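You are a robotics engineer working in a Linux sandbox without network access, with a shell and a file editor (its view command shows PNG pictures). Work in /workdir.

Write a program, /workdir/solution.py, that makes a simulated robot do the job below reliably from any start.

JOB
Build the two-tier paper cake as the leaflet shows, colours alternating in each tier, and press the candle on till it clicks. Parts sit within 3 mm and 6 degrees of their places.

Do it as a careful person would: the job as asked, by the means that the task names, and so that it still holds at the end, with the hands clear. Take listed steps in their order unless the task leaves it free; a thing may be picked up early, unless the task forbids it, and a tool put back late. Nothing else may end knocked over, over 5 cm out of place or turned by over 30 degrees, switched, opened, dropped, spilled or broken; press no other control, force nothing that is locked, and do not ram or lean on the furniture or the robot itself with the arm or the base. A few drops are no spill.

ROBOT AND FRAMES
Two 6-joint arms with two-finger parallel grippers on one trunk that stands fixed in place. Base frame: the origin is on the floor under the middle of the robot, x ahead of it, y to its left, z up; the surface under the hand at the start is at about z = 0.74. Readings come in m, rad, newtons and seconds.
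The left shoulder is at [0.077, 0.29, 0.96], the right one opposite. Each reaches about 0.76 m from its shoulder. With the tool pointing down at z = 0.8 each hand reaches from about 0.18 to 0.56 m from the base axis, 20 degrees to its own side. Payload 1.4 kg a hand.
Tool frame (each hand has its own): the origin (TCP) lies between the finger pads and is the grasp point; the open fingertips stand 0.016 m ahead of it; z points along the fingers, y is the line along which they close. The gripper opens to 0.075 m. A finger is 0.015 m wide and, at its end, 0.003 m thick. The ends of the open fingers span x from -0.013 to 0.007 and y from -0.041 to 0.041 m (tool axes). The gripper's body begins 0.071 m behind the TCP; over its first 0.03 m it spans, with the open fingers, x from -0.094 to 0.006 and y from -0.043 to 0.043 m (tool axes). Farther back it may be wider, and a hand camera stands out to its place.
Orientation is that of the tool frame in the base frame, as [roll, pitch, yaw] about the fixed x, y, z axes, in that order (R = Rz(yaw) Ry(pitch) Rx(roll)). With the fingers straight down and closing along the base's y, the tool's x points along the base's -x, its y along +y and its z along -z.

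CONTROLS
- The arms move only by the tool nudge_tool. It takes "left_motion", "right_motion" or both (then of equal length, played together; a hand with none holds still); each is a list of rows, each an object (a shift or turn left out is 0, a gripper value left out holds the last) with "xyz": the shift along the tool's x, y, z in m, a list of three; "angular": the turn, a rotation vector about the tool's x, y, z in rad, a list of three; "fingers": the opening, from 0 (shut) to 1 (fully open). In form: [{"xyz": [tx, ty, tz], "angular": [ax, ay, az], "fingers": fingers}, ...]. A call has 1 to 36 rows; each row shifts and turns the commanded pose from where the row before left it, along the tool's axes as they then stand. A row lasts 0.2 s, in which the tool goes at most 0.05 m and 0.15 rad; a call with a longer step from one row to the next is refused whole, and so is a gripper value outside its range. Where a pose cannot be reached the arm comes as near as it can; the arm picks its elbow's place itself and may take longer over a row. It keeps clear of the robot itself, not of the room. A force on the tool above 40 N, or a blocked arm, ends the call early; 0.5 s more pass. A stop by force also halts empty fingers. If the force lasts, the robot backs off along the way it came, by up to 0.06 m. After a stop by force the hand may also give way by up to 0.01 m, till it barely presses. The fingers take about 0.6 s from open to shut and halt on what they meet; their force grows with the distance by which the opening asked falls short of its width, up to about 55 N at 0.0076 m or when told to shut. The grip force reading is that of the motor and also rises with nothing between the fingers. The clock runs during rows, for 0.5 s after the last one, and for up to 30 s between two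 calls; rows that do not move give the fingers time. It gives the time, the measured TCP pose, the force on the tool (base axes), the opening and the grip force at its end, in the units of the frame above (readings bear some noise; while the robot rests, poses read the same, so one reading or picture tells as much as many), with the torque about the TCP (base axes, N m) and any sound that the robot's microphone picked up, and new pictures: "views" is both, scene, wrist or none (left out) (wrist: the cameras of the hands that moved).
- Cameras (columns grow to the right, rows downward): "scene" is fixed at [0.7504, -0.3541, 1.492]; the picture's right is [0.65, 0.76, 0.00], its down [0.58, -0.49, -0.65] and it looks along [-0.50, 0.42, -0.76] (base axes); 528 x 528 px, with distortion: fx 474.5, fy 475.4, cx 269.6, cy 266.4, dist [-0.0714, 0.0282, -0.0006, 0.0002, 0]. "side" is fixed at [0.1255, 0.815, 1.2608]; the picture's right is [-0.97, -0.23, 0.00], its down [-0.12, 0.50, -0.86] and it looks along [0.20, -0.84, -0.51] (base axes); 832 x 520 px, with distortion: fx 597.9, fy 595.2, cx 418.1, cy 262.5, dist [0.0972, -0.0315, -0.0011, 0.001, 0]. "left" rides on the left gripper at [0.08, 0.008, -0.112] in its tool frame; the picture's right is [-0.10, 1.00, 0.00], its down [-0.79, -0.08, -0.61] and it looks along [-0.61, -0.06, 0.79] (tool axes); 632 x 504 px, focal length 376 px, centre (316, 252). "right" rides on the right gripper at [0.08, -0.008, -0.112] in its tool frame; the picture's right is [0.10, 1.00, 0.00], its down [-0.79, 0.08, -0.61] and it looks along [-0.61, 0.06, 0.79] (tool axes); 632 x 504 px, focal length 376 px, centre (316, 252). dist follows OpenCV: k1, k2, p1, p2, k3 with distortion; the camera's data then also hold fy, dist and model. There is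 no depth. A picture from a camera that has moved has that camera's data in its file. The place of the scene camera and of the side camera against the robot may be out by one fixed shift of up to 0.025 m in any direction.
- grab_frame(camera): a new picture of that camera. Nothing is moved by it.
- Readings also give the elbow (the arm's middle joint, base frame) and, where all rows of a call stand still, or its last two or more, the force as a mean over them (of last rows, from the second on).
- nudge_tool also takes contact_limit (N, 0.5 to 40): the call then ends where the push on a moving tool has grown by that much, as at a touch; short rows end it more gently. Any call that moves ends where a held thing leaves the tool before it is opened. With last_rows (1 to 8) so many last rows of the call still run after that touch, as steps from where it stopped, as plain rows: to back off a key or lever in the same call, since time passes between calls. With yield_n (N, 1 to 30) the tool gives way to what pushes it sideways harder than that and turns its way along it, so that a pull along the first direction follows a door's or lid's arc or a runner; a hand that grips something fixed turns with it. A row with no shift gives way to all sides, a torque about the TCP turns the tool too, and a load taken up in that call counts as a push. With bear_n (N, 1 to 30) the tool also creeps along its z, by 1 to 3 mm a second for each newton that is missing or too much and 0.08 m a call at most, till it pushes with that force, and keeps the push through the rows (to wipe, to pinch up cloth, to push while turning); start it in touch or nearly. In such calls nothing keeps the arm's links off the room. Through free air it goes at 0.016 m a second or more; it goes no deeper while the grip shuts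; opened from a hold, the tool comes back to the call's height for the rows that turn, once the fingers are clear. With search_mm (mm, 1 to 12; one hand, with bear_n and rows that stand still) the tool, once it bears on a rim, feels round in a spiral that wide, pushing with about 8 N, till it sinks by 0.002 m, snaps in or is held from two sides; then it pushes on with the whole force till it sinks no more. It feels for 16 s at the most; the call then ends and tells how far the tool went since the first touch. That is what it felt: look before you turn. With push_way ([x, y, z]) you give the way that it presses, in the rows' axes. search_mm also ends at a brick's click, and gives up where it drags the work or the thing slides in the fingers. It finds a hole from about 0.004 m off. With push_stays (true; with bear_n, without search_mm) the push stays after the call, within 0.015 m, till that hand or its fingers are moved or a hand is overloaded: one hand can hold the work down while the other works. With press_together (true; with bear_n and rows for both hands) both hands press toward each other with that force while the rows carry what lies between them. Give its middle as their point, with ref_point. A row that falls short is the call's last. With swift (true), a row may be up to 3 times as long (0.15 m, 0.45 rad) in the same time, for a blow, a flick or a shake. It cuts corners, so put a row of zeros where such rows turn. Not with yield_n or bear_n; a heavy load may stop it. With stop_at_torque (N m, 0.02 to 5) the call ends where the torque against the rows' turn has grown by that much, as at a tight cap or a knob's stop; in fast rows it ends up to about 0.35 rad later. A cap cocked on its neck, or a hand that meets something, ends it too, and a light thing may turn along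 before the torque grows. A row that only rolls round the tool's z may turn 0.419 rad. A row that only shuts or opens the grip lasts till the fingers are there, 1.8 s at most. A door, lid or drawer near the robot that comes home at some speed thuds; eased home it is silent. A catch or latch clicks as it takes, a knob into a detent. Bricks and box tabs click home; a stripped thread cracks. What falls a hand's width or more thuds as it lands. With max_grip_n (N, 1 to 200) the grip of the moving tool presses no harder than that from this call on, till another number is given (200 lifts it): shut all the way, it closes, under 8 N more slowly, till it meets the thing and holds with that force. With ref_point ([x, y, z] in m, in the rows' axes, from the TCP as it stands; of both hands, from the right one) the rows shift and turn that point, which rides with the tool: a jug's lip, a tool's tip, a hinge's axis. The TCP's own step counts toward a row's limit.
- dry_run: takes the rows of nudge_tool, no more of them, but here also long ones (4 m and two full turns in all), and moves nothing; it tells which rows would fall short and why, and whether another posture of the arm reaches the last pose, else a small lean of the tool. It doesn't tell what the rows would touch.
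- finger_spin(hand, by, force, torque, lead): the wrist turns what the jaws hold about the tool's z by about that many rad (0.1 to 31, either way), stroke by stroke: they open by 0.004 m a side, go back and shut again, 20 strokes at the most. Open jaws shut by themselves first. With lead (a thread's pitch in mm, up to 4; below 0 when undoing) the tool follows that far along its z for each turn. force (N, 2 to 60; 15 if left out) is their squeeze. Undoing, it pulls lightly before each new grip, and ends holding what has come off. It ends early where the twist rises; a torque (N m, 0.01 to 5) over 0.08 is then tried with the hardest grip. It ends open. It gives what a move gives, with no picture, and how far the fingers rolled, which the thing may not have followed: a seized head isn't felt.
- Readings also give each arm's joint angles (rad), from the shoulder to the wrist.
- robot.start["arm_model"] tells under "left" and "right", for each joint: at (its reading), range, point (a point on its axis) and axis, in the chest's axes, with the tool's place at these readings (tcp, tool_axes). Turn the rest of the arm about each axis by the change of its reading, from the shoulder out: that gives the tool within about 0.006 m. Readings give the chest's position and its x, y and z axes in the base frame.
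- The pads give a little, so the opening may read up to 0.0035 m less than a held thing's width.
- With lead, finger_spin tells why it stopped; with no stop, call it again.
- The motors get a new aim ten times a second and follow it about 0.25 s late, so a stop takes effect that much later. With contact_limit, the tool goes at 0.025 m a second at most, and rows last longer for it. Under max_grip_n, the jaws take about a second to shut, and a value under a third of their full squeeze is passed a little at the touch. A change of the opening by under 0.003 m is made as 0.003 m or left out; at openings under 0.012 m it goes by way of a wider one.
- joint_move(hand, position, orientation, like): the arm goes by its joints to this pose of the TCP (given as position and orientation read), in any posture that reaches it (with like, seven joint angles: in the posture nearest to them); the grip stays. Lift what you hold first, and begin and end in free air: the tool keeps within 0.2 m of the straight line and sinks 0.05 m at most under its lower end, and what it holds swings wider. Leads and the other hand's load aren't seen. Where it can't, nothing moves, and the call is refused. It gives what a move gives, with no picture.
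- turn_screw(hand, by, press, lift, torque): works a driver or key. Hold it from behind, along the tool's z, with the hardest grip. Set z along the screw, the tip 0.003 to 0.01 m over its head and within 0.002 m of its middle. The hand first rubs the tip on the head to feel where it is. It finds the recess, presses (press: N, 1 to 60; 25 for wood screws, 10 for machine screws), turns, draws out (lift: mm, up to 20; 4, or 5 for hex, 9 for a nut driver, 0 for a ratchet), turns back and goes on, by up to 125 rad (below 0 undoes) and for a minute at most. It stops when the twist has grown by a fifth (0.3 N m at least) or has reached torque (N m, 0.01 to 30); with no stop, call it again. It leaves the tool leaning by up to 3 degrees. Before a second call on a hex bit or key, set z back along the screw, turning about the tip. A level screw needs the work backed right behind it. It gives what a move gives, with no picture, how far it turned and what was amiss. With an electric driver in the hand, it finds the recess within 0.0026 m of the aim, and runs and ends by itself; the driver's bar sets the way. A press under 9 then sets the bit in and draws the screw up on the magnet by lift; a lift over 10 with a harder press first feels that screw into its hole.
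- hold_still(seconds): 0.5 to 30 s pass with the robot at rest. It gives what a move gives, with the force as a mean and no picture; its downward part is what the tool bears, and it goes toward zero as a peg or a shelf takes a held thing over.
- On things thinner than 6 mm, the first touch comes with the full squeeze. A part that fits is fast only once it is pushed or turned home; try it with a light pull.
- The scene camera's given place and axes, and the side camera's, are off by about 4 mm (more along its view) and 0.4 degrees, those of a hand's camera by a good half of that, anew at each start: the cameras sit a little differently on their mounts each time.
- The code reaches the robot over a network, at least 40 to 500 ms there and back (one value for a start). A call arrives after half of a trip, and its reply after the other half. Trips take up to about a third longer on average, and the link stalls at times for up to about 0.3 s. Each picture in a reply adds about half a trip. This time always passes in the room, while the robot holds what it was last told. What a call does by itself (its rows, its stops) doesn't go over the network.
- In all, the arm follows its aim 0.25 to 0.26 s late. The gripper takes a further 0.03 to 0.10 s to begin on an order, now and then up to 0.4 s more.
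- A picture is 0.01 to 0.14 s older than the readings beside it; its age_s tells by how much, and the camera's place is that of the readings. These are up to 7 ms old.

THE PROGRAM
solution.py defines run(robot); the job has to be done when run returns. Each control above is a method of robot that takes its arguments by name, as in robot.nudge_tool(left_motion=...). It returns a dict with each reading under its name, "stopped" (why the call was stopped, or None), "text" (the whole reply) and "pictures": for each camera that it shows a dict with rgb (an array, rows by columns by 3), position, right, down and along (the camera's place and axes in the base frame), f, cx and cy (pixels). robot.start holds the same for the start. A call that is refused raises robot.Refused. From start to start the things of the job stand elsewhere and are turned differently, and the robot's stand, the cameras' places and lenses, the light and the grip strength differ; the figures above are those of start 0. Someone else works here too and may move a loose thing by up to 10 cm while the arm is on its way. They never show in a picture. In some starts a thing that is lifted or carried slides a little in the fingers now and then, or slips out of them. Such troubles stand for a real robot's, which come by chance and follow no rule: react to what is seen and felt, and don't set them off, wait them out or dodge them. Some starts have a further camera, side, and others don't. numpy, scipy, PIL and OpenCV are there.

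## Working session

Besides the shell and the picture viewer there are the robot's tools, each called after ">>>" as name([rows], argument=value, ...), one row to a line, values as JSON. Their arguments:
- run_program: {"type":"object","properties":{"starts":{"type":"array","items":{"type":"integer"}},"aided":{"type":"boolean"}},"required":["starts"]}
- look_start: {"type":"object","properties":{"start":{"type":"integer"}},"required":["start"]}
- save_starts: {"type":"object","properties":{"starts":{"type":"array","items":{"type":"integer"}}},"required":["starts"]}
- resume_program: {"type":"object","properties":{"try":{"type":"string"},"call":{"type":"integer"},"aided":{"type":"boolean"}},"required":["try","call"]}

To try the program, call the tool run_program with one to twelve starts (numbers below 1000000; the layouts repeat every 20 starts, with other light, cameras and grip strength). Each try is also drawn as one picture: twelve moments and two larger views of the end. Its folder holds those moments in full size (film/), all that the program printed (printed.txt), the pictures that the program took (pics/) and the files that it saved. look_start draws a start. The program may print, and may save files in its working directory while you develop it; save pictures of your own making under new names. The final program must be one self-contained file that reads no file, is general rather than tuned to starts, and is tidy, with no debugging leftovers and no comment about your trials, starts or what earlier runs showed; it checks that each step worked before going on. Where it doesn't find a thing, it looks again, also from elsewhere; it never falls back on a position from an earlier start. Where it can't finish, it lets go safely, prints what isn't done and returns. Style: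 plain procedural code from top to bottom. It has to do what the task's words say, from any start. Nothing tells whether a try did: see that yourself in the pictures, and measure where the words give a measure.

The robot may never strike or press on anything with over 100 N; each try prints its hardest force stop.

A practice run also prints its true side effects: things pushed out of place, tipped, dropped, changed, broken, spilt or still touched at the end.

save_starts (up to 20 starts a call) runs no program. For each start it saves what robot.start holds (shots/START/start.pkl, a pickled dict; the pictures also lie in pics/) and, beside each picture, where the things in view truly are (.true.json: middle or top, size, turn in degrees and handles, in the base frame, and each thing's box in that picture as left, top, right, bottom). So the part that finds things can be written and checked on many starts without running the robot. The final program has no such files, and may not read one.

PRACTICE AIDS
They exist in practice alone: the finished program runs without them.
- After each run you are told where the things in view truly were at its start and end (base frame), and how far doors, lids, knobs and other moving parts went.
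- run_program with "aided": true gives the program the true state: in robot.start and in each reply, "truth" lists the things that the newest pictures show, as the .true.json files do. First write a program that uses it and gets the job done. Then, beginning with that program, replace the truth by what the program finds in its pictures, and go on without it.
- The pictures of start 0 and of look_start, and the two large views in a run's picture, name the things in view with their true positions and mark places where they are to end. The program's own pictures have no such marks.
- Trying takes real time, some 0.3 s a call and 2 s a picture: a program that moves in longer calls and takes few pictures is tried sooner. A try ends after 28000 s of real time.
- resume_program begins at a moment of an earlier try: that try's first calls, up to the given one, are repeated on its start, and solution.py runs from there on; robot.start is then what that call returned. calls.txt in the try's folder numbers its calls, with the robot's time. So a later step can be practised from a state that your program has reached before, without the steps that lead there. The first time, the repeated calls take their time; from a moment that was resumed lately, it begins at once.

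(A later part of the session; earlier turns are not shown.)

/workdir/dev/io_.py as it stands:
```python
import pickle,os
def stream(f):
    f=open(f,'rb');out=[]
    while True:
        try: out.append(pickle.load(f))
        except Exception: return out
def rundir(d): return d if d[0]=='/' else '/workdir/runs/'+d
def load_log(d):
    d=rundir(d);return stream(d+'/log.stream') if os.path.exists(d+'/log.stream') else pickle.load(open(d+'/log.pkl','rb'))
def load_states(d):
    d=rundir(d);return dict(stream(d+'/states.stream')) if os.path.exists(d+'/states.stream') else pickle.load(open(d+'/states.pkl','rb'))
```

>>> run_program(starts=[346,347,348,349,350,351,352,353], aided=true)

```text
start 346: the program ran to its end; ended at 3606 s after 1311 calls; force stops 0; side effects: none; picture: runs/041_start346/film.png
truly, at the start (base frame, m): gold cake drum middle [0.441, 0.109, 0.804], turned -107.0 degrees; large pink cake wedge middle [0.373, 0.281, 0.772], turned -1.0 degrees; large brown cake wedge middle [0.377, 0.361, 0.772], turned 179.0 degrees; large pink cake wedge middle [0.472, 0.361, 0.772], turned -1.0 degrees; large brown cake wedge middle [0.375, 0.441, 0.772], turned -1.0 degrees; large pink cake wedge middle [0.476, 0.441, 0.772], turned 179.0 degrees; large brown cake wedge middle [0.475, 0.281, 0.772], turned 179.0 degrees; large pink cake wedge middle [0.569, 0.28, 0.772], turned -1.0 degrees; large brown cake wedge middle [0.573, 0.36, 0.772], turned 179.0 degrees; small tier board middle [0.537, -0.188, 0.778], turned -91.0 degrees; small yellow cake wedge middle [0.367, -0.059, 0.768], turned 8.0 degrees; small white cake wedge middle [0.366, -0.138, 0.768], turned -8.0 degrees; small yellow cake wedge middle [0.437, -0.059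, 0.768], turned -12.0 degrees; small white cake wedge middle [0.365, -0.219, 0.768], turned 5.0 degrees; small yellow cake wedge middle [0.435, -0.254, 0.768], turned -80.0 degrees; small white cake wedge middle [0.436, -0.139, 0.768], turned -5.0 degrees
truly, at the end (base frame, m): gold cake drum middle [0.441, 0.109, 0.804], turned -107.0 degrees; large pink cake wedge middle [0.441, 0.06, 0.784], turned -91.0 degrees; large brown cake wedge middle [0.406, 0.145, 0.784], turned 134.0 degrees; large pink cake wedge middle [0.491, 0.108, 0.784], turned -1.0 degrees; large brown cake wedge middle [0.476, 0.143, 0.784], turned 44.0 degrees; large pink cake wedge middle [0.441, 0.158, 0.784], turned 89.0 degrees; large brown cake wedge middle [0.501, 0.264, 0.781], turned -108.0 degrees; large pink cake wedge middle [0.392, 0.111, 0.784], turned -180.0 degrees; large brown cake wedge middle [0.406, 0.075, 0.784], turned -135.0 degrees; small tier board middle [0.537, -0.188, 0.778], turned -91.0 degrees; small yellow cake wedge middle [0.367, -0.059, 0.768], turned 8.0 degrees; small white cake wedge middle [0.366, -0.138, 0.768], turned -8.0 degrees; small yellow cake wedge middle [0.437, -0.059, 0.768], turned -12.0 degrees; small white cake wedge middle [0.365, -0.219, 0.768], turned 5.0 degrees; small yellow cake wedge middle [0.435, -0.254, 0.768], turned -80.0 degrees; small white cake wedge middle [0.436, -0.139, 0.768], turned -5.0 degrees
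tossed pink
tossed brown
Not done, as the brown part was not found. Not on the cake: brown, board, yellow, yellow, yellow, white, white, white, candle.
calls 1311 cpu 486 MB 259

start 347: the program ran to its end; ended at 630 s after 229 calls; force stops 0; side effects: none; picture: runs/041_start347/film.png
truly, at the start (base frame, m): gold cake drum middle [0.44, 0.098, 0.804], turned 179.0 degrees; large pink cake wedge middle [0.323, 0.292, 0.772], turned 0.0 degrees; large brown cake wedge middle [0.327, 0.372, 0.772], turned 180.0 degrees; large pink cake wedge middle [0.421, 0.371, 0.772], turned 0.0 degrees; large brown cake wedge middle [0.324, 0.452, 0.772], turned 0.0 degrees; large pink cake wedge middle [0.425, 0.451, 0.772], turned 180.0 degrees; large brown cake wedge middle [0.424, 0.291, 0.772], turned 180.0 degrees; large pink cake wedge middle [0.519, 0.291, 0.772], turned 0.0 degrees; large brown cake wedge middle [0.522, 0.371, 0.772], turned 180.0 degrees; small tier board middle [0.487, -0.177, 0.778], turned -90.0 degrees; small yellow cake wedge middle [0.317, -0.048, 0.768], turned 9.0 degrees; small white cake wedge middle [0.317, -0.128, 0.768], turned -7.0 degrees; small yellow cake wedge middle [0.387, -0.048, 0.768], turned -11.0 degrees; small white cake wedge middle [0.316, -0.208, 0.768], turned 6.0 degrees; small yellow cake wedge middle [0.386, -0.209, 0.768], turned 12.0 degrees; small white cake wedge middle [0.387, -0.128, 0.768], turned -4.0 degrees
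truly, at the end (base frame, m): gold cake drum middle [0.44, 0.098, 0.804], turned 179.0 degrees; large pink cake wedge middle [0.439, 0.148, 0.784], turned 92.0 degrees; large brown cake wedge middle [0.327, 0.372, 0.772], turned 180.0 degrees; large pink cake wedge middle [0.441, 0.049, 0.784], turned -90.0 degrees; large brown cake wedge middle [0.324, 0.452, 0.772], turned 0.0 degrees; large pink cake wedge middle [0.391, 0.099, 0.784], turned 180.0 degrees; large brown cake wedge middle [0.424, 0.291, 0.772], turned 180.0 degrees; large pink cake wedge middle [0.529, 0.175, 0.763], turned 120.0 degrees; large brown cake wedge middle [0.523, 0.371, 0.772], turned 180.0 degrees; small tier board middle [0.487, -0.177, 0.778], turned -90.0 degrees; small yellow cake wedge middle [0.317, -0.048, 0.768], turned 9.0 degrees; small white cake wedge middle [0.317, -0.128, 0.768], turned -7.0 degrees; small yellow cake wedge middle [0.387, -0.048, 0.768], turned -11.0 degrees; small white cake wedge middle [0.316, -0.208, 0.768], turned 6.0 degrees; small yellow cake wedge middle [0.386, -0.209, 0.768], turned 12.0 degrees; small white cake wedge middle [0.387, -0.128, 0.768], turned -4.0 degrees
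tossed pink
Not done, as the pink part could not be set in its place. Not on the cake: pink, brown, brown, brown, brown, board, yellow, yellow, yellow, white, white, white, candle.
calls 229 cpu 149 MB 252

start 348: the program ran to its end; ended at 1828 s after 801 calls; force stops 0; side effects: none; picture: runs/041_start348/film.png
truly, at the start (base frame, m): gold cake drum middle [0.31, 0.136, 0.804], turned -173.0 degrees; large pink cake wedge middle [0.226, 0.301, 0.772], turned -1.0 degrees; large brown cake wedge middle [0.231, 0.381, 0.772], turned 179.0 degrees; large pink cake wedge middle [0.326, 0.379, 0.772], turned -1.0 degrees; large brown cake wedge middle [0.23, 0.461, 0.772], turned -1.0 degrees; large pink cake wedge middle [0.331, 0.459, 0.772], turned 179.0 degrees; large brown cake wedge middle [0.327, 0.299, 0.772], turned 179.0 degrees; large pink cake wedge middle [0.422, 0.297, 0.772], turned -1.0 degrees; large brown cake wedge middle [0.427, 0.377, 0.772], turned 179.0 degrees; small tier board middle [0.408, -0.174, 0.778], turned -85.0 degrees; small yellow cake wedge middle [0.215, -0.039, 0.768], turned 8.0 degrees; small white cake wedge middle [0.214, -0.118, 0.768], turned -8.0 degrees; small yellow cake wedge middle [0.286, -0.04, 0.768], turned -12.0 degrees; small white cake wedge middle [0.212, -0.199, 0.768], turned 5.0 degrees; small yellow cake wedge middle [0.295, -0.222, 0.768], turned 47.0 degrees; small white cake wedge middle [0.284, -0.12, 0.768], turned -5.0 degrees
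truly, at the end (base frame, m): gold cake drum middle [0.31, 0.136, 0.804], turned -173.0 degrees; large pink cake wedge middle [0.31, 0.087, 0.784], turned -90.0 degrees; large brown cake wedge middle [0.275, 0.172, 0.784], turned 135.0 degrees; large pink cake wedge middle [0.261, 0.137, 0.784], turned 180.0 degrees; large brown cake wedge middle [0.345, 0.171, 0.784], turned 45.0 degrees; large pink cake wedge middle [0.31, 0.186, 0.784], turned 90.0 degrees; large brown cake wedge middle [0.274, 0.102, 0.784], turned -135.0 degrees; large pink cake wedge middle [0.36, 0.137, 0.784], turned 0.0 degrees; large brown cake wedge middle [0.346, 0.103, 0.784], turned -45.0 degrees; small tier board middle [0.31, 0.137, 0.823], turned 68.0 degrees; small yellow cake wedge middle [0.282, 0.153, 0.824], turned 150.0 degrees; small white cake wedge middle [0.309, 0.168, 0.824], turned 90.0 degrees; small yellow cake wedge middle [0.338, 0.152, 0.824], turned 30.0 degrees; small white cake wedge middle [0.282, 0.122, 0.824], turned -150.0 degrees; small yellow cake wedge middle [0.309, 0.105, 0.824], turned -90.0 degrees; small white cake wedge middle [0.337, 0.122, 0.824], turned -30.0 degrees
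tossed pink
the pink part slipped out of the fingers
tossed brown
tossed white
The cake is built and the candle is on.
calls 801 cpu 234 MB 250

start 349: the program ran to its end; ended at 1363 s after 564 calls; force stops 0; side effects: none; picture: runs/041_start349/film.png
truly, at the start (base frame, m): gold cake drum middle [0.438, -0.029, 0.804], turned -88.0 degrees; large pink cake wedge middle [0.313, 0.135, 0.772], turned 2.0 degrees; large brown cake wedge middle [0.314, 0.215, 0.772], turned -178.0 degrees; large pink cake wedge middle [0.408, 0.218, 0.772], turned 2.0 degrees; large brown cake wedge middle [0.308, 0.295, 0.772], turned 2.0 degrees; large pink cake wedge middle [0.409, 0.298, 0.772], turned -178.0 degrees; large brown cake wedge middle [0.414, 0.138, 0.772], turned -178.0 degrees; large pink cake wedge middle [0.509, 0.142, 0.772], turned 2.0 degrees; large brown cake wedge middle [0.51, 0.222, 0.772], turned -178.0 degrees; small tier board middle [0.496, -0.327, 0.778], turned -88.0 degrees; small yellow cake wedge middle [0.321, -0.205, 0.768], turned 11.0 degrees; small white cake wedge middle [0.324, -0.285, 0.768], turned -5.0 degrees; small yellow cake wedge middle [0.391, -0.202, 0.768], turned -9.0 degrees; small white cake wedge middle [0.327, -0.365, 0.768], turned 8.0 degrees; small yellow cake wedge middle [0.397, -0.363, 0.768], turned 14.0 degrees; small white cake wedge middle [0.394, -0.282, 0.768], turned -2.0 degrees
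truly, at the end (base frame, m): gold cake drum middle [0.438, -0.029, 0.804], turned -88.0 degrees; large pink cake wedge middle [0.439, -0.078, 0.784], turned -89.0 degrees; large brown cake wedge middle [0.314, 0.215, 0.772], turned -178.0 degrees; large pink cake wedge middle [0.437, 0.02, 0.784], turned 92.0 degrees; large brown cake wedge middle [0.308, 0.295, 0.772], turned 2.0 degrees; large pink cake wedge middle [0.521, 0.282, 0.782], turned -12.0 degrees; large brown cake wedge middle [0.414, 0.138, 0.772], turned -178.0 degrees; large pink cake wedge middle [0.39, -0.03, 0.784], turned -179.0 degrees; large brown cake wedge middle [0.51, 0.222, 0.772], turned -178.0 degrees; small tier board middle [0.496, -0.327, 0.778], turned -88.0 degrees; small yellow cake wedge middle [0.321, -0.205, 0.768], turned 11.0 degrees; small white cake wedge middle [0.324, -0.285, 0.768], turned -5.0 degrees; small yellow cake wedge middle [0.391, -0.202, 0.768], turned -9.0 degrees; small white cake wedge middle [0.327, -0.365, 0.768], turned 8.0 degrees; small yellow cake wedge middle [0.397, -0.363, 0.768], turned 14.0 degrees; small white cake wedge middle [0.394, -0.282, 0.768], turned -2.0 degrees
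tossed pink
Not done, as the pink part could not be set in its place. Not on the cake: pink, brown, brown, brown, brown, board, yellow, yellow, yellow, white, white, white, candle.
calls 564 cpu 278 MB 256

start 350: the program ran to its end; ended at 645 s after 242 calls; force stops 0; side effects: none; picture: runs/041_start350/film.png
truly, at the start (base frame, m): gold cake drum middle [0.385, 0.097, 0.804], turned -90.0 degrees; large pink cake wedge middle [0.266, 0.265, 0.772], turned 0.0 degrees; large brown cake wedge middle [0.269, 0.345, 0.772], turned 180.0 degrees; large pink cake wedge middle [0.364, 0.345, 0.772], turned 0.0 degrees; large brown cake wedge middle [0.266, 0.425, 0.772], turned 0.0 degrees; large pink cake wedge middle [0.367, 0.425, 0.772], turned 180.0 degrees; large brown cake wedge middle [0.367, 0.265, 0.772], turned 180.0 degrees; large pink cake wedge middle [0.462, 0.264, 0.772], turned 0.0 degrees; large brown cake wedge middle [0.465, 0.344, 0.772], turned 180.0 degrees; small tier board middle [0.431, -0.204, 0.778], turned -90.0 degrees; small yellow cake wedge middle [0.261, -0.075, 0.768], turned 9.0 degrees; small white cake wedge middle [0.261, -0.155, 0.768], turned -7.0 degrees; small yellow cake wedge middle [0.331, -0.075, 0.768], turned -11.0 degrees; small white cake wedge middle [0.26, -0.235, 0.768], turned 6.0 degrees; small yellow cake wedge middle [0.331, -0.236, 0.768], turned 12.0 degrees; small white cake wedge middle [0.331, -0.155, 0.768], turned -4.0 degrees
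truly, at the end (base frame, m): gold cake drum middle [0.385, 0.097, 0.804], turned -90.0 degrees; large pink cake wedge middle [0.461, 0.005, 0.763], turned 45.0 degrees; large brown cake wedge middle [0.269, 0.345, 0.772], turned 180.0 degrees; large pink cake wedge middle [0.385, 0.048, 0.784], turned -90.0 degrees; large brown cake wedge middle [0.266, 0.425, 0.772], turned 0.0 degrees; large pink cake wedge middle [0.335, 0.097, 0.784], turned -179.0 degrees; large brown cake wedge middle [0.367, 0.265, 0.772], turned 180.0 degrees; large pink cake wedge middle [0.434, 0.097, 0.784], turned 1.0 degrees; large brown cake wedge middle [0.465, 0.344, 0.772], turned 180.0 degrees; small tier board middle [0.431, -0.204, 0.778], turned -90.0 degrees; small yellow cake wedge middle [0.261, -0.075, 0.768], turned 9.0 degrees; small white cake wedge middle [0.261, -0.155, 0.768], turned -7.0 degrees; small yellow cake wedge middle [0.331, -0.075, 0.768], turned -11.0 degrees; small white cake wedge middle [0.26, -0.235, 0.768], turned 6.0 degrees; small yellow cake wedge middle [0.331, -0.236, 0.768], turned 12.0 degrees; small white cake wedge middle [0.331, -0.155, 0.768], turned -4.0 degrees
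tossed pink
Not done, as the pink part could not be set in its place. Not on the cake: pink, brown, brown, brown, brown, board, yellow, yellow, yellow, white, white, white, candle.
calls 242 cpu 145 MB 259

start 351: the program ran to its end; ended at 1474 s after 667 calls; force stops 0; side effects: none; picture: runs/041_start351/film.png
truly, at the start (base frame, m): gold cake drum middle [0.326, 0.06, 0.804], turned -88.0 degrees; large pink cake wedge middle [0.2, 0.223, 0.772], turned 2.0 degrees; large brown cake wedge middle [0.2, 0.303, 0.772], turned -178.0 degrees; large pink cake wedge middle [0.294, 0.307, 0.772], turned 2.0 degrees; large brown cake wedge middle [0.193, 0.383, 0.772], turned 2.0 degrees; large pink cake wedge middle [0.294, 0.387, 0.772], turned -178.0 degrees; large brown cake wedge middle [0.301, 0.227, 0.772], turned -178.0 degrees; large pink cake wedge middle [0.395, 0.231, 0.772], turned 2.0 degrees; large brown cake wedge middle [0.395, 0.311, 0.772], turned -178.0 degrees; small tier board middle [0.387, -0.238, 0.778], turned -88.0 degrees; small yellow cake wedge middle [0.211, -0.118, 0.768], turned 11.0 degrees; small white cake wedge middle [0.214, -0.197, 0.768], turned -5.0 degrees; small yellow cake wedge middle [0.281, -0.114, 0.768], turned -9.0 degrees; small white cake wedge middle [0.217, -0.277, 0.768], turned 8.0 degrees; small yellow cake wedge middle [0.287, -0.275, 0.768], turned 14.0 degrees; small white cake wedge middle [0.284, -0.194, 0.768], turned -2.0 degrees
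truly, at the end (base frame, m): gold cake drum middle [0.326, 0.06, 0.804], turned -88.0 degrees; large pink cake wedge middle [0.323, 0.109, 0.784], turned 94.0 degrees; large brown cake wedge middle [0.364, 0.027, 0.784], turned -41.0 degrees; large pink cake wedge middle [0.376, 0.064, 0.784], turned 4.0 degrees; large brown cake wedge middle [0.359, 0.097, 0.784], turned 49.0 degrees; large pink cake wedge middle [0.277, 0.057, 0.784], turned -176.0 degrees; large brown cake wedge middle [0.295, 0.023, 0.784], turned -131.0 degrees; large pink cake wedge middle [0.33, 0.01, 0.784], turned -86.0 degrees; large brown cake wedge middle [0.289, 0.093, 0.784], turned 139.0 degrees; small tier board middle [0.326, 0.059, 0.823], turned -148.0 degrees; small yellow cake wedge middle [0.374, 0.172, 0.76], turned -72.0 degrees; small white cake wedge middle [0.214, -0.197, 0.768], turned -5.0 degrees; small yellow cake wedge middle [0.328, 0.028, 0.824], turned -87.0 degrees; small white cake wedge middle [0.217, -0.277, 0.768], turned 8.0 degrees; small yellow cake wedge middle [0.297, 0.074, 0.824], turned 153.0 degrees; small white cake wedge middle [0.284, -0.194, 0.768], turned -2.0 degrees
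tossed pink
tossed brown
tossed yellow
Not done, as the yellow part could not be set in its place. Not on the cake: yellow, white, white, white, candle.
calls 667 cpu 270 MB 251

start 352: the program ran to its end; ended at 1804 s after 703 calls; force stops 0; side effects: none; picture: runs/041_start352/film.png
truly, at the start (base frame, m): gold cake drum middle [0.447, 0.093, 0.804], turned -90.0 degrees; large pink cake wedge middle [0.327, 0.261, 0.772], turned 0.0 degrees; large brown cake wedge middle [0.33, 0.341, 0.772], turned -180.0 degrees; large pink cake wedge middle [0.425, 0.341, 0.772], turned 0.0 degrees; large brown cake wedge middle [0.327, 0.421, 0.772], turned 0.0 degrees; large pink cake wedge middle [0.428, 0.421, 0.772], turned -180.0 degrees; large brown cake wedge middle [0.428, 0.261, 0.772], turned -180.0 degrees; large pink cake wedge middle [0.523, 0.261, 0.772], turned 0.0 degrees; large brown cake wedge middle [0.526, 0.341, 0.772], turned -180.0 degrees; small tier board middle [0.519, -0.245, 0.777], turned -32.0 degrees; small yellow cake wedge middle [0.325, -0.08, 0.768], turned 9.0 degrees; small white cake wedge middle [0.325, -0.159, 0.768], turned -7.0 degrees; small yellow cake wedge middle [0.395, -0.079, 0.768], turned -11.0 degrees; small white cake wedge middle [0.326, -0.24, 0.768], turned 6.0 degrees; small yellow cake wedge middle [0.396, -0.24, 0.768], turned 12.0 degrees; small white cake wedge middle [0.395, -0.159, 0.768], turned -4.0 degrees
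truly, at the end (base frame, m): gold cake drum middle [0.447, 0.093, 0.804], turned -90.0 degrees; large pink cake wedge middle [0.447, 0.143, 0.784], turned 90.0 degrees; large brown cake wedge middle [0.482, 0.128, 0.784], turned 45.0 degrees; large pink cake wedge middle [0.447, 0.044, 0.784], turned -90.0 degrees; large brown cake wedge middle [0.413, 0.059, 0.784], turned -135.0 degrees; large pink cake wedge middle [0.398, 0.094, 0.784], turned 180.0 degrees; large brown cake wedge middle [0.412, 0.129, 0.784], turned 135.0 degrees; large pink cake wedge middle [0.497, 0.094, 0.784], turned 0.0 degrees; large brown cake wedge middle [0.482, 0.058, 0.784], turned -44.0 degrees; small tier board middle [0.447, 0.093, 0.823], turned 70.0 degrees; small yellow cake wedge middle [0.419, 0.11, 0.824], turned 149.0 degrees; small white cake wedge middle [0.447, 0.124, 0.824], turned 89.0 degrees; small yellow cake wedge middle [0.474, 0.11, 0.824], turned 30.0 degrees; small white cake wedge middle [0.419, 0.077, 0.824], turned -150.0 degrees; small yellow cake wedge middle [0.447, 0.061, 0.824], turned -91.0 degrees; small white cake wedge middle [0.475, 0.078, 0.824], turned -30.0 degrees
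tossed pink
tossed brown
tossed yellow
The cake is built and the candle is on.
calls 703 cpu 255 MB 265

start 353: the program ran to its end; ended at 2287 s after 1009 calls; force stops 0; side effects: none; picture: runs/041_start353/film.png
truly, at the start (base frame, m): gold cake drum middle [0.55, 0.11, 0.804], turned -90.0 degrees; large pink cake wedge middle [0.43, 0.278, 0.772], turned 0.0 degrees; large brown cake wedge middle [0.434, 0.358, 0.772], turned -180.0 degrees; large pink cake wedge middle [0.528, 0.358, 0.772], turned 0.0 degrees; large brown cake wedge middle [0.43, 0.438, 0.772], turned 0.0 degrees; large pink cake wedge middle [0.532, 0.438, 0.772], turned -180.0 degrees; large brown cake wedge middle [0.532, 0.278, 0.772], turned -180.0 degrees; large pink cake wedge middle [0.626, 0.278, 0.772], turned 0.0 degrees; large brown cake wedge middle [0.63, 0.358, 0.772], turned 180.0 degrees; small tier board middle [0.622, -0.194, 0.778], turned 171.0 degrees; small yellow cake wedge middle [0.427, -0.062, 0.768], turned 9.0 degrees; small white cake wedge middle [0.427, -0.142, 0.768], turned -7.0 degrees; small yellow cake wedge middle [0.497, -0.061, 0.768], turned -11.0 degrees; small white cake wedge middle [0.427, -0.222, 0.768], turned 6.0 degrees; small yellow cake wedge middle [0.495, -0.178, 0.768], turned -148.0 degrees; small white cake wedge middle [0.657, -0.073, 0.768], turned 1.0 degrees
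truly, at the end (base frame, m): gold cake drum middle [0.55, 0.11, 0.804], turned -90.0 degrees; large pink cake wedge middle [0.6, 0.109, 0.784], turned -1.0 degrees; large brown cake wedge middle [0.584, 0.075, 0.784], turned -46.0 degrees; large pink cake wedge middle [0.549, 0.16, 0.784], turned 90.0 degrees; large brown cake wedge middle [0.585, 0.146, 0.784], turned 45.0 degrees; large pink cake wedge middle [0.501, 0.111, 0.784], turned 179.0 degrees; large brown cake wedge middle [0.515, 0.146, 0.784], turned 135.0 degrees; large pink cake wedge middle [0.548, 0.061, 0.784], turned -91.0 degrees; large brown cake wedge middle [0.514, 0.075, 0.784], turned -136.0 degrees; small tier board middle [0.55, 0.11, 0.823], turned -160.0 degrees; small yellow cake wedge middle [0.522, 0.126, 0.824], turned 149.0 degrees; small white cake wedge middle [0.577, 0.094, 0.824], turned -31.0 degrees; small yellow cake wedge middle [0.577, 0.125, 0.824], turned 29.0 degrees; small white cake wedge middle [0.522, 0.094, 0.824], turned -152.0 degrees; small yellow cake wedge middle [0.55, 0.079, 0.824], turned -92.0 degrees; small white cake wedge middle [0.55, 0.141, 0.824], turned 90.0 degrees
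tossed pink
tossed brown
tossed yellow
Not done, as the candle part could not be set in its place. Not on the cake: candle.
calls 1009 cpu 377 MB 268
```

```bash
cd /workdir && ls && wc -l src/*.py && ls runs | tail -12 && python3 dev/t_toss.py 041 2>&1 | cut -c1-170 | head -120
```

```text
__pycache__
dev
good
pics
runs
shots
solution.py
src
start0
tmp
   81 src/p1_geometry.py
  185 src/p2_models.py
  124 src/p3_arms.py
  676 src/p4_vision.py
  231 src/p5_motion.py
  233 src/p6_plan.py
  645 src/p7_job.py
 2175 total
040_start342
040_start343
040_start344
040_start345
041_start346
041_start347
041_start348
041_start349
041_start350
041_start351
041_start352
041_start353
== 041_start346
86 217.3 TOSS pink 2 [503. -22. 792.] tilt 67  
105 270.3 ATTITUDE score 0.99  
105 270.3 FOUND None [489. -21. 781.] tilt 90 down [-1. -0. -0.] cpu 11.4  TRUE pin [486 -20 781] t90
164 412.9 UPRIGHT 2 left cost 4.3 tool 30 at [522. 404. 740.]  
187 471.7 UPRIGHTED True gap 69.2  
197 504.1 ATTITUDE score 0.67  
197 504.1 FOUND 0.17 [554. 446. 764.] tilt 90 down [-0.38 0.92 0.01] cpu 11.2  TRUE pin [584 440 763] t90
197 504.1 UPRIGHT 2 left cost 4.0 tool 8 at [554. 473. 750.]  
206 533.5 UPRIGHTED False gap 69.0  
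216 567.8 ATTITUDE score 0.69  
216 567.8 FOUND None [540. 446. 764.] tilt 90 down [-0.39 0.92 0. ] cpu 9.6  TRUE pin [571 441 763] t90
216 567.8 UPRIGHT 2 left cost 3.6 tool 8 at [554. 473. 750.]  
225 596.4 UPRIGHTED False gap 69.0  
235 632.5 ATTITUDE score 0.54  
235 632.5 NOTFOUND None cpu 9.8 [541.25 447.67 765.75] TRUE pin [557 439 763] t90
299 803.8 ATTITUDE score 0.47  
299 803.8 NOTFOUND None cpu 10.0 [541.39 447.61 765.66] TRUE pin [557 439 763] t90
366 1000.7 ATTITUDE score 0.64  
366 1000.7 FOUND None [528. 443. 763.] tilt 90 down [-0.38 -0.92 -0. ] cpu 9.7  TRUE pin [557 439 763] t90
366 1000.7 UPRIGHT 2 left cost 3.8 tool 22 at [479. 413. 761.]  
385 1058.8 UPRIGHTED True gap 68.8  
446 1219.4 TOSS brown 5 [512. 256. 820.] tilt 61  
460 1263.2 ATTITUDE score 0.77  
460 1263.2 FOUND None [554. 364. 766.] tilt 1 down [ 0.01 0.02 -1. ] cpu 9.8  TRUE bro [495 256 781] t90
== 041_start347
69 153.7 TOSS pink 1 [528. 203. 808.] tilt 56  
83 190.9 ATTITUDE score 0.95  
83 190.9 FOUND None [532. 178. 764.] tilt 91 down [-0.38 0.92 0.01] cpu 10.8  TRUE pin [529 175 763] t90
135 293.9 UPRIGHT 1 None  
146 326.8 ATTITUDE score 0.95  
146 326.8 FOUND None [531. 178. 764.] tilt 90 down [-0.38 0.92 0.01] cpu 10.7  TRUE pin [529 175 763] t90
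146 326.8 UPRIGHT 1 None  
156 363.0 ATTITUDE score 0.94  
156 363.0 FOUND None [532. 178. 764.] tilt 90 down [-0.38 0.92 0.01] cpu 10.4  TRUE pin [529 175 763] t90
156 363.0 UPRIGHT 1 None  
166 398.3 ATTITUDE score 0.96  
166 398.3 FOUND None [532. 178. 764.] tilt 90 down [-0.38 0.92 0.01] cpu 10.5  TRUE pin [529 175 763] t90
166 398.3 UPRIGHT 1 None  
176 434.9 ATTITUDE score 0.96  
176 434.9 FOUND None [532. 178. 764.] tilt 90 down [-0.38 0.92 0. ] cpu 10.4  TRUE pin [529 175 763] t90
176 434.9 UPRIGHT 1 None  
186 470.7 ATTITUDE score 0.95  
186 470.7 FOUND None [532. 178. 764.] tilt 91 down [-0.38 0.92 0.01] cpu 10.2  TRUE pin [529 175 763] t90
186 470.7 UPRIGHT 1 None  
196 506.2 ATTITUDE score 0.94  
196 506.2 FOUND None [531. 177. 764.] tilt 90 down [-0.38 0.93 -0. ] cpu 9.1  TRUE pin [529 175 763] t90
196 506.2 UPRIGHT 1 None  
206 540.7 ATTITUDE score 0.94  
206 540.7 FOUND None [531. 178. 764.] tilt 91 down [-0.38 0.92 0.01] cpu 9.9  TRUE pin [529 175 763] t90
== 041_start348
161 353.1 TOSS pink 4 [380. 23. 787.] tilt 54  
183 415.2 !! nudge_tool stopped in row 8 (right hand): the held thing left the tool; the commanded pose is now the measured one ['  
201 469.2 ATTITUDE score 0.81  
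201 469.2 FOUND None [436. -22. 771.] tilt 10 down [-0.17 -0.05 -0.98] cpu 11.3  TRUE pin [438 -22 778] t11
332 773.1 TOSS brown 6 [345. -75. 836.] tilt 56  
631 1416.8 TOSS white 14 [421. 251. 806.] tilt 68  
645 1461.7 ATTITUDE score 0.94  
645 1461.7 FOUND None [411. 262. 766.] tilt 91 down [-1. 0.01 0.02] cpu 10.4  TRUE tie [310 137 823] t0 yel [282 154 824] t0 whi [396 263 765] t90 yel [337 152 824] t0 ye
675 1530.1 UPRIGHT 14 left cost 3.3 tool 1 at [ 345. -159. 738.]  
692 1584.5 UPRIGHTED True gap 61.1  
791 1806.9 !! nudge_tool None ['heard: snap']  
== 041_start349
64 145.4 PICK False gap 34.4 0.1  
77 175.8 TOSS pink 3 [490. 323. 856.] tilt 57  
91 213.1 ATTITUDE score 0.67  
91 213.1 FOUND None [419. 246. 766.] tilt 1 down [ 0. 0.02 -1. ] cpu 11.1  TRUE pin [518 284 781] t90
140 311.7 PICK False gap 32.9 0.0  
208 463.7 ATTITUDE score 0.58  
208 463.7 NOTFOUND None cpu 10.5 [419.04 245.25 765.08] TRUE pin [521 282 782] t90
275 633.1 ATTITUDE score 0.57  
275 633.1 NOTFOUND None cpu 10.3 [419.03 245.25 765.08] TRUE pin [521 282 782] t90
431 967.0 ATTITUDE score 0.58  
431 967.0 FOUND None [526. 287. 783.] tilt 91 down [ 0.98 -0.19 0.02] cpu 9.5  TRUE pin [521 282 782] t90
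469 1039.3 UPRIGHT 1 None  
482 1073.8 ATTITUDE score 0.78  
482 1073.8 FOUND None [528. 288. 782.] tilt 90 down [ 0.98 -0.19 -0. ] cpu 9.6  TRUE pin [521 282 782] t90
482 1073.8 UPRIGHT 1 None  
492 1108.5 ATTITUDE score 0.78  
492 1108.5 FOUND None [528. 287. 783.] tilt 90 down [ 0.98 -0.19 -0.01] cpu 8.7  TRUE pin [521 282 782] t90
492 1108.5 UPRIGHT 1 None  
502 1141.5 ATTITUDE score 0.77  
502 1141.5 FOUND None [527. 288. 782.] tilt 90 down [ 0.98 -0.19 0. ] cpu 8.8  TRUE pin [521 282 782] t90
502 1141.5 UPRIGHT 1 None  
512 1175.1 ATTITUDE score 0.78  
512 1175.1 FOUND None [528. 287. 783.] tilt 90 down [ 0.98 -0.19 0. ] cpu 10.3  TRUE pin [521 282 782] t90
512 1175.1 UPRIGHT 1 None  
== 041_start350
138 271.3 TOSS pink 2 [445. -34. 797.] tilt 61  
155 317.1 ATTITUDE score 0.74  
155 317.1 FOUND None [461. -4. 764.] tilt 90 down [-0.37 0.93 0. ] cpu 11.1  TRUE pin [461   5 763] t90
155 317.1 UPRIGHT 2 None  
169 366.3 ATTITUDE score 0.91  
169 366.3 FOUND None [463. -3. 763.] tilt 90 down [-0.38 0.92 -0. ] cpu 10.5  TRUE pin [461   5 763] t90
169 366.3 UPRIGHT 2 None  
179 404.0 ATTITUDE score 0.90  
179 404.0 FOUND None [464. -3. 764.] tilt 90 down [-0.38 0.92 0. ] cpu 10.4  TRUE pin [461   5 763] t90
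179 404.0 UPRIGHT 2 None  
189 441.8 ATTITUDE score 0.90  
189 441.8 FOUND None [463. -3. 764.] tilt 90 down [-0.38 0.92 0. ] cpu 10.5  TRUE pin [461   5 763] t90
189 441.8 UPRIGHT 2 None  
199 479.1 ATTITUDE score 0.89  
199 479.1 FOUND None [463. -4. 764.] tilt 91 down [-0.39 0.92 0.01] cpu 10.2  TRUE pin [461   5 763] t90
199 479.1 UPRIGHT 2 None  
209 516.6 ATTITUDE score 0.89  
209 516.6 FOUND None [463. -4. 764.] tilt 90 down [-0.38 0.92 0. ] cpu 9.8  TRUE pin [461   5 763] t90
209 516.6 UPRIGHT 2 None  
219 553.2 ATTITUDE score 0.90  
219 553.2 FOUND None [463. -3. 764.] tilt 90 down [-0.38 0.93 -0. ] cpu 9.4  TRUE pin [461   5 763] t90
219 553.2 UPRIGHT 2 None  
229 589.9 ATTITUDE score 0.90  
229 589.9 FOUND None [463. -3. 764.] tilt 90 down [-0.38 0.92 -0. ] cpu 9.9  TRUE pin [461   5 763] t90
== 041_start351
129 265.6 TOSS pink 3 [408. 217. 831.] tilt 58  
143 305.5 ATTITUDE score 0.75  
143 305.5 FOUND None [390. 196. 782.] tilt 90 down [1. 0.07 0.01] cpu 10.8  TRUE pin [392 192 781] t90
173 362.1 UPRIGHT 3 left cost 4.2 tool 12 at [349. 432. 788.]  
191 406.5 UPRIGHTED True gap 68.6  
324 653.4 TOSS brown 8 [286. 332. 785.] tilt 60  
523 1038.8 TOSS yellow 12 [382. 191. 795.] tilt 54  
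```

```bash
cd /workdir && tail -40 runs/041_start353/trace.txt | cut -c1-200; cat runs/041_start353/printed.txt | tail -5
```

```text
 989 2212.6 look right 0:0.67 1:0.78 2:0.73 7:0.68 8:0.75 9:0.65 12:0.72 13:0.68 
 990 2215.0 travel right [540. -79. 870.] [ 1.4  0.2  0.1 -0.1 -0.2 -0. ] q [0.43 0.94 0.91 0.93 1.63 0.21]
 991 2215.0 look right 0:0.70 1:0.77 2:0.74 7:0.72 8:0.74 9:0.66 12:0.70 13:0.73 16:0.04? 
 991 2215.0 ATTITUDE score 0.84
 991 2215.0 FOUND 0.0444076216304155 [612. -29. 755.] tilt 94 down [-0.72 -0.69  0.07] cpu 5.2
 991 2215.0 PLAN None  cpu 2.2
 991 2215.0 PLAN None  cpu 2.2
 992 2228.0 travel right [496. -54. 929.] [ 1.3 -0.3 -2.  -0.   0.2 -0.3] q [0.51 0.79 0.95 1.06 1.64 0.26]
 993 2228.0 look right 0:0.73 1:0.81 3:0.80 5:0.73 7:0.65 8:0.80 9:0.76 10:0.62 11:0.69 12:0.68 13:0.71 14:0.83 15:0.80 16:0.75 
 993 2228.0 PLAN None  cpu 2.2
 993 2228.0 PLAN None  cpu 2.1
 994 2234.7 travel right [497. -53. 929.] [ 0.9 -1.3 -1.9 -0.2  0.2 -0. ] q [0.51 0.79 0.95 1.05 1.64 0.26]
 995 2234.7 look right 0:0.73 1:0.81 3:0.81 5:0.70 7:0.63 8:0.81 9:0.79 10:0.63 11:0.69 12:0.69 13:0.69 14:0.83 15:0.81 16:0.73 
 995 2234.7 PLAN None  cpu 2.1
 995 2234.7 PLAN None  cpu 2.1
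 996 2241.2 travel right [497. -52. 929.] [-0.1 -0.2 -1.4 -0.1  0.2 -0.2] q [0.51 0.79 0.95 1.05 1.64 0.26]
 997 2241.2 look right 0:0.73 1:0.80 3:0.80 5:0.70 7:0.68 8:0.80 9:0.77 10:0.66 11:0.70 12:0.69 13:0.71 14:0.81 15:0.81 16:0.75 
 997 2241.2 PLAN None  cpu 2.1
 997 2241.2 PLAN None  cpu 2.1
 998 2247.8 travel right [498. -52. 929.] [-0.4 -0.5 -1.1 -0.1  0.2 -0.1] q [0.51 0.79 0.94 1.06 1.64 0.26]
 999 2247.8 look right 0:0.72 1:0.80 3:0.80 5:0.72 7:0.64 8:0.79 9:0.77 10:0.65 11:0.70 12:0.71 13:0.72 14:0.81 15:0.81 16:0.74 
 999 2247.8 PLAN None  cpu 2.1
 999 2247.8 PLAN None  cpu 2.1
1000 2254.2 travel right [498. -52. 929.] [ 1.4  0.8  0.9  0.3 -0.4 -0.1] q [0.51 0.79 0.94 1.05 1.64 0.26]
1001 2254.2 look right 0:0.72 1:0.80 3:0.80 5:0.71 7:0.66 8:0.79 9:0.77 10:0.66 11:0.70 12:0.70 13:0.74 14:0.83 15:0.80 16:0.74 
1001 2254.2 PLAN None  cpu 2.1
1001 2254.2 PLAN None  cpu 2.1
1002 2260.8 travel right [499. -52. 929.] [ 0.1  0.1  1.9  0.1 -0.1 -0. ] q [0.51 0.79 0.93 1.06 1.64 0.26]
1003 2260.8 look right 0:0.74 1:0.80 3:0.80 5:0.70 7:0.65 8:0.79 9:0.76 10:0.64 11:0.71 12:0.72 13:0.73 14:0.83 15:0.81 16:0.75 
1003 2260.8 PLAN None  cpu 2.1
1003 2260.8 PLAN None  cpu 2.1
1004 2267.3 travel right [499. -52. 929.] [ 0.3  0.3  2.6  0.2 -0.2 -0.1] q [0.51 0.8  0.92 1.07 1.64 0.26]
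1005 2267.3 look right 0:0.73 1:0.80 3:0.81 5:0.72 7:0.68 8:0.79 9:0.76 10:0.66 11:0.70 12:0.69 13:0.73 14:0.83 15:0.77 16:0.73 
1005 2267.3 PLAN None  cpu 2.2
1005 2267.3 PLAN None  cpu 2.2
1006 2273.9 travel right [500. -52. 929.] [ 0.2  0.1  3.   0.3 -0.2  0. ] q [0.51 0.8  0.91 1.07 1.64 0.26]
1007 2273.9 look right 0:0.73 1:0.81 3:0.81 5:0.71 7:0.66 8:0.80 9:0.75 10:0.62 11:0.69 12:0.71 13:0.74 14:0.83 15:0.77 16:0.74 
1007 2273.9 PLAN None  cpu 2.2
1007 2273.9 PLAN None  cpu 2.1
1009 2286.4 travel right [ 250. -360.  960.] [-1.7  0.2  0.3 -0.1 -0.  -0.1] q [-0.23 -0.1   2.01  1.27  1.56 -0.19]
tossed pink
tossed brown
tossed yellow
Not done, as the candle part could not be set in its place. Not on the cake: candle.
calls 1009 cpu 377 MB 268
```

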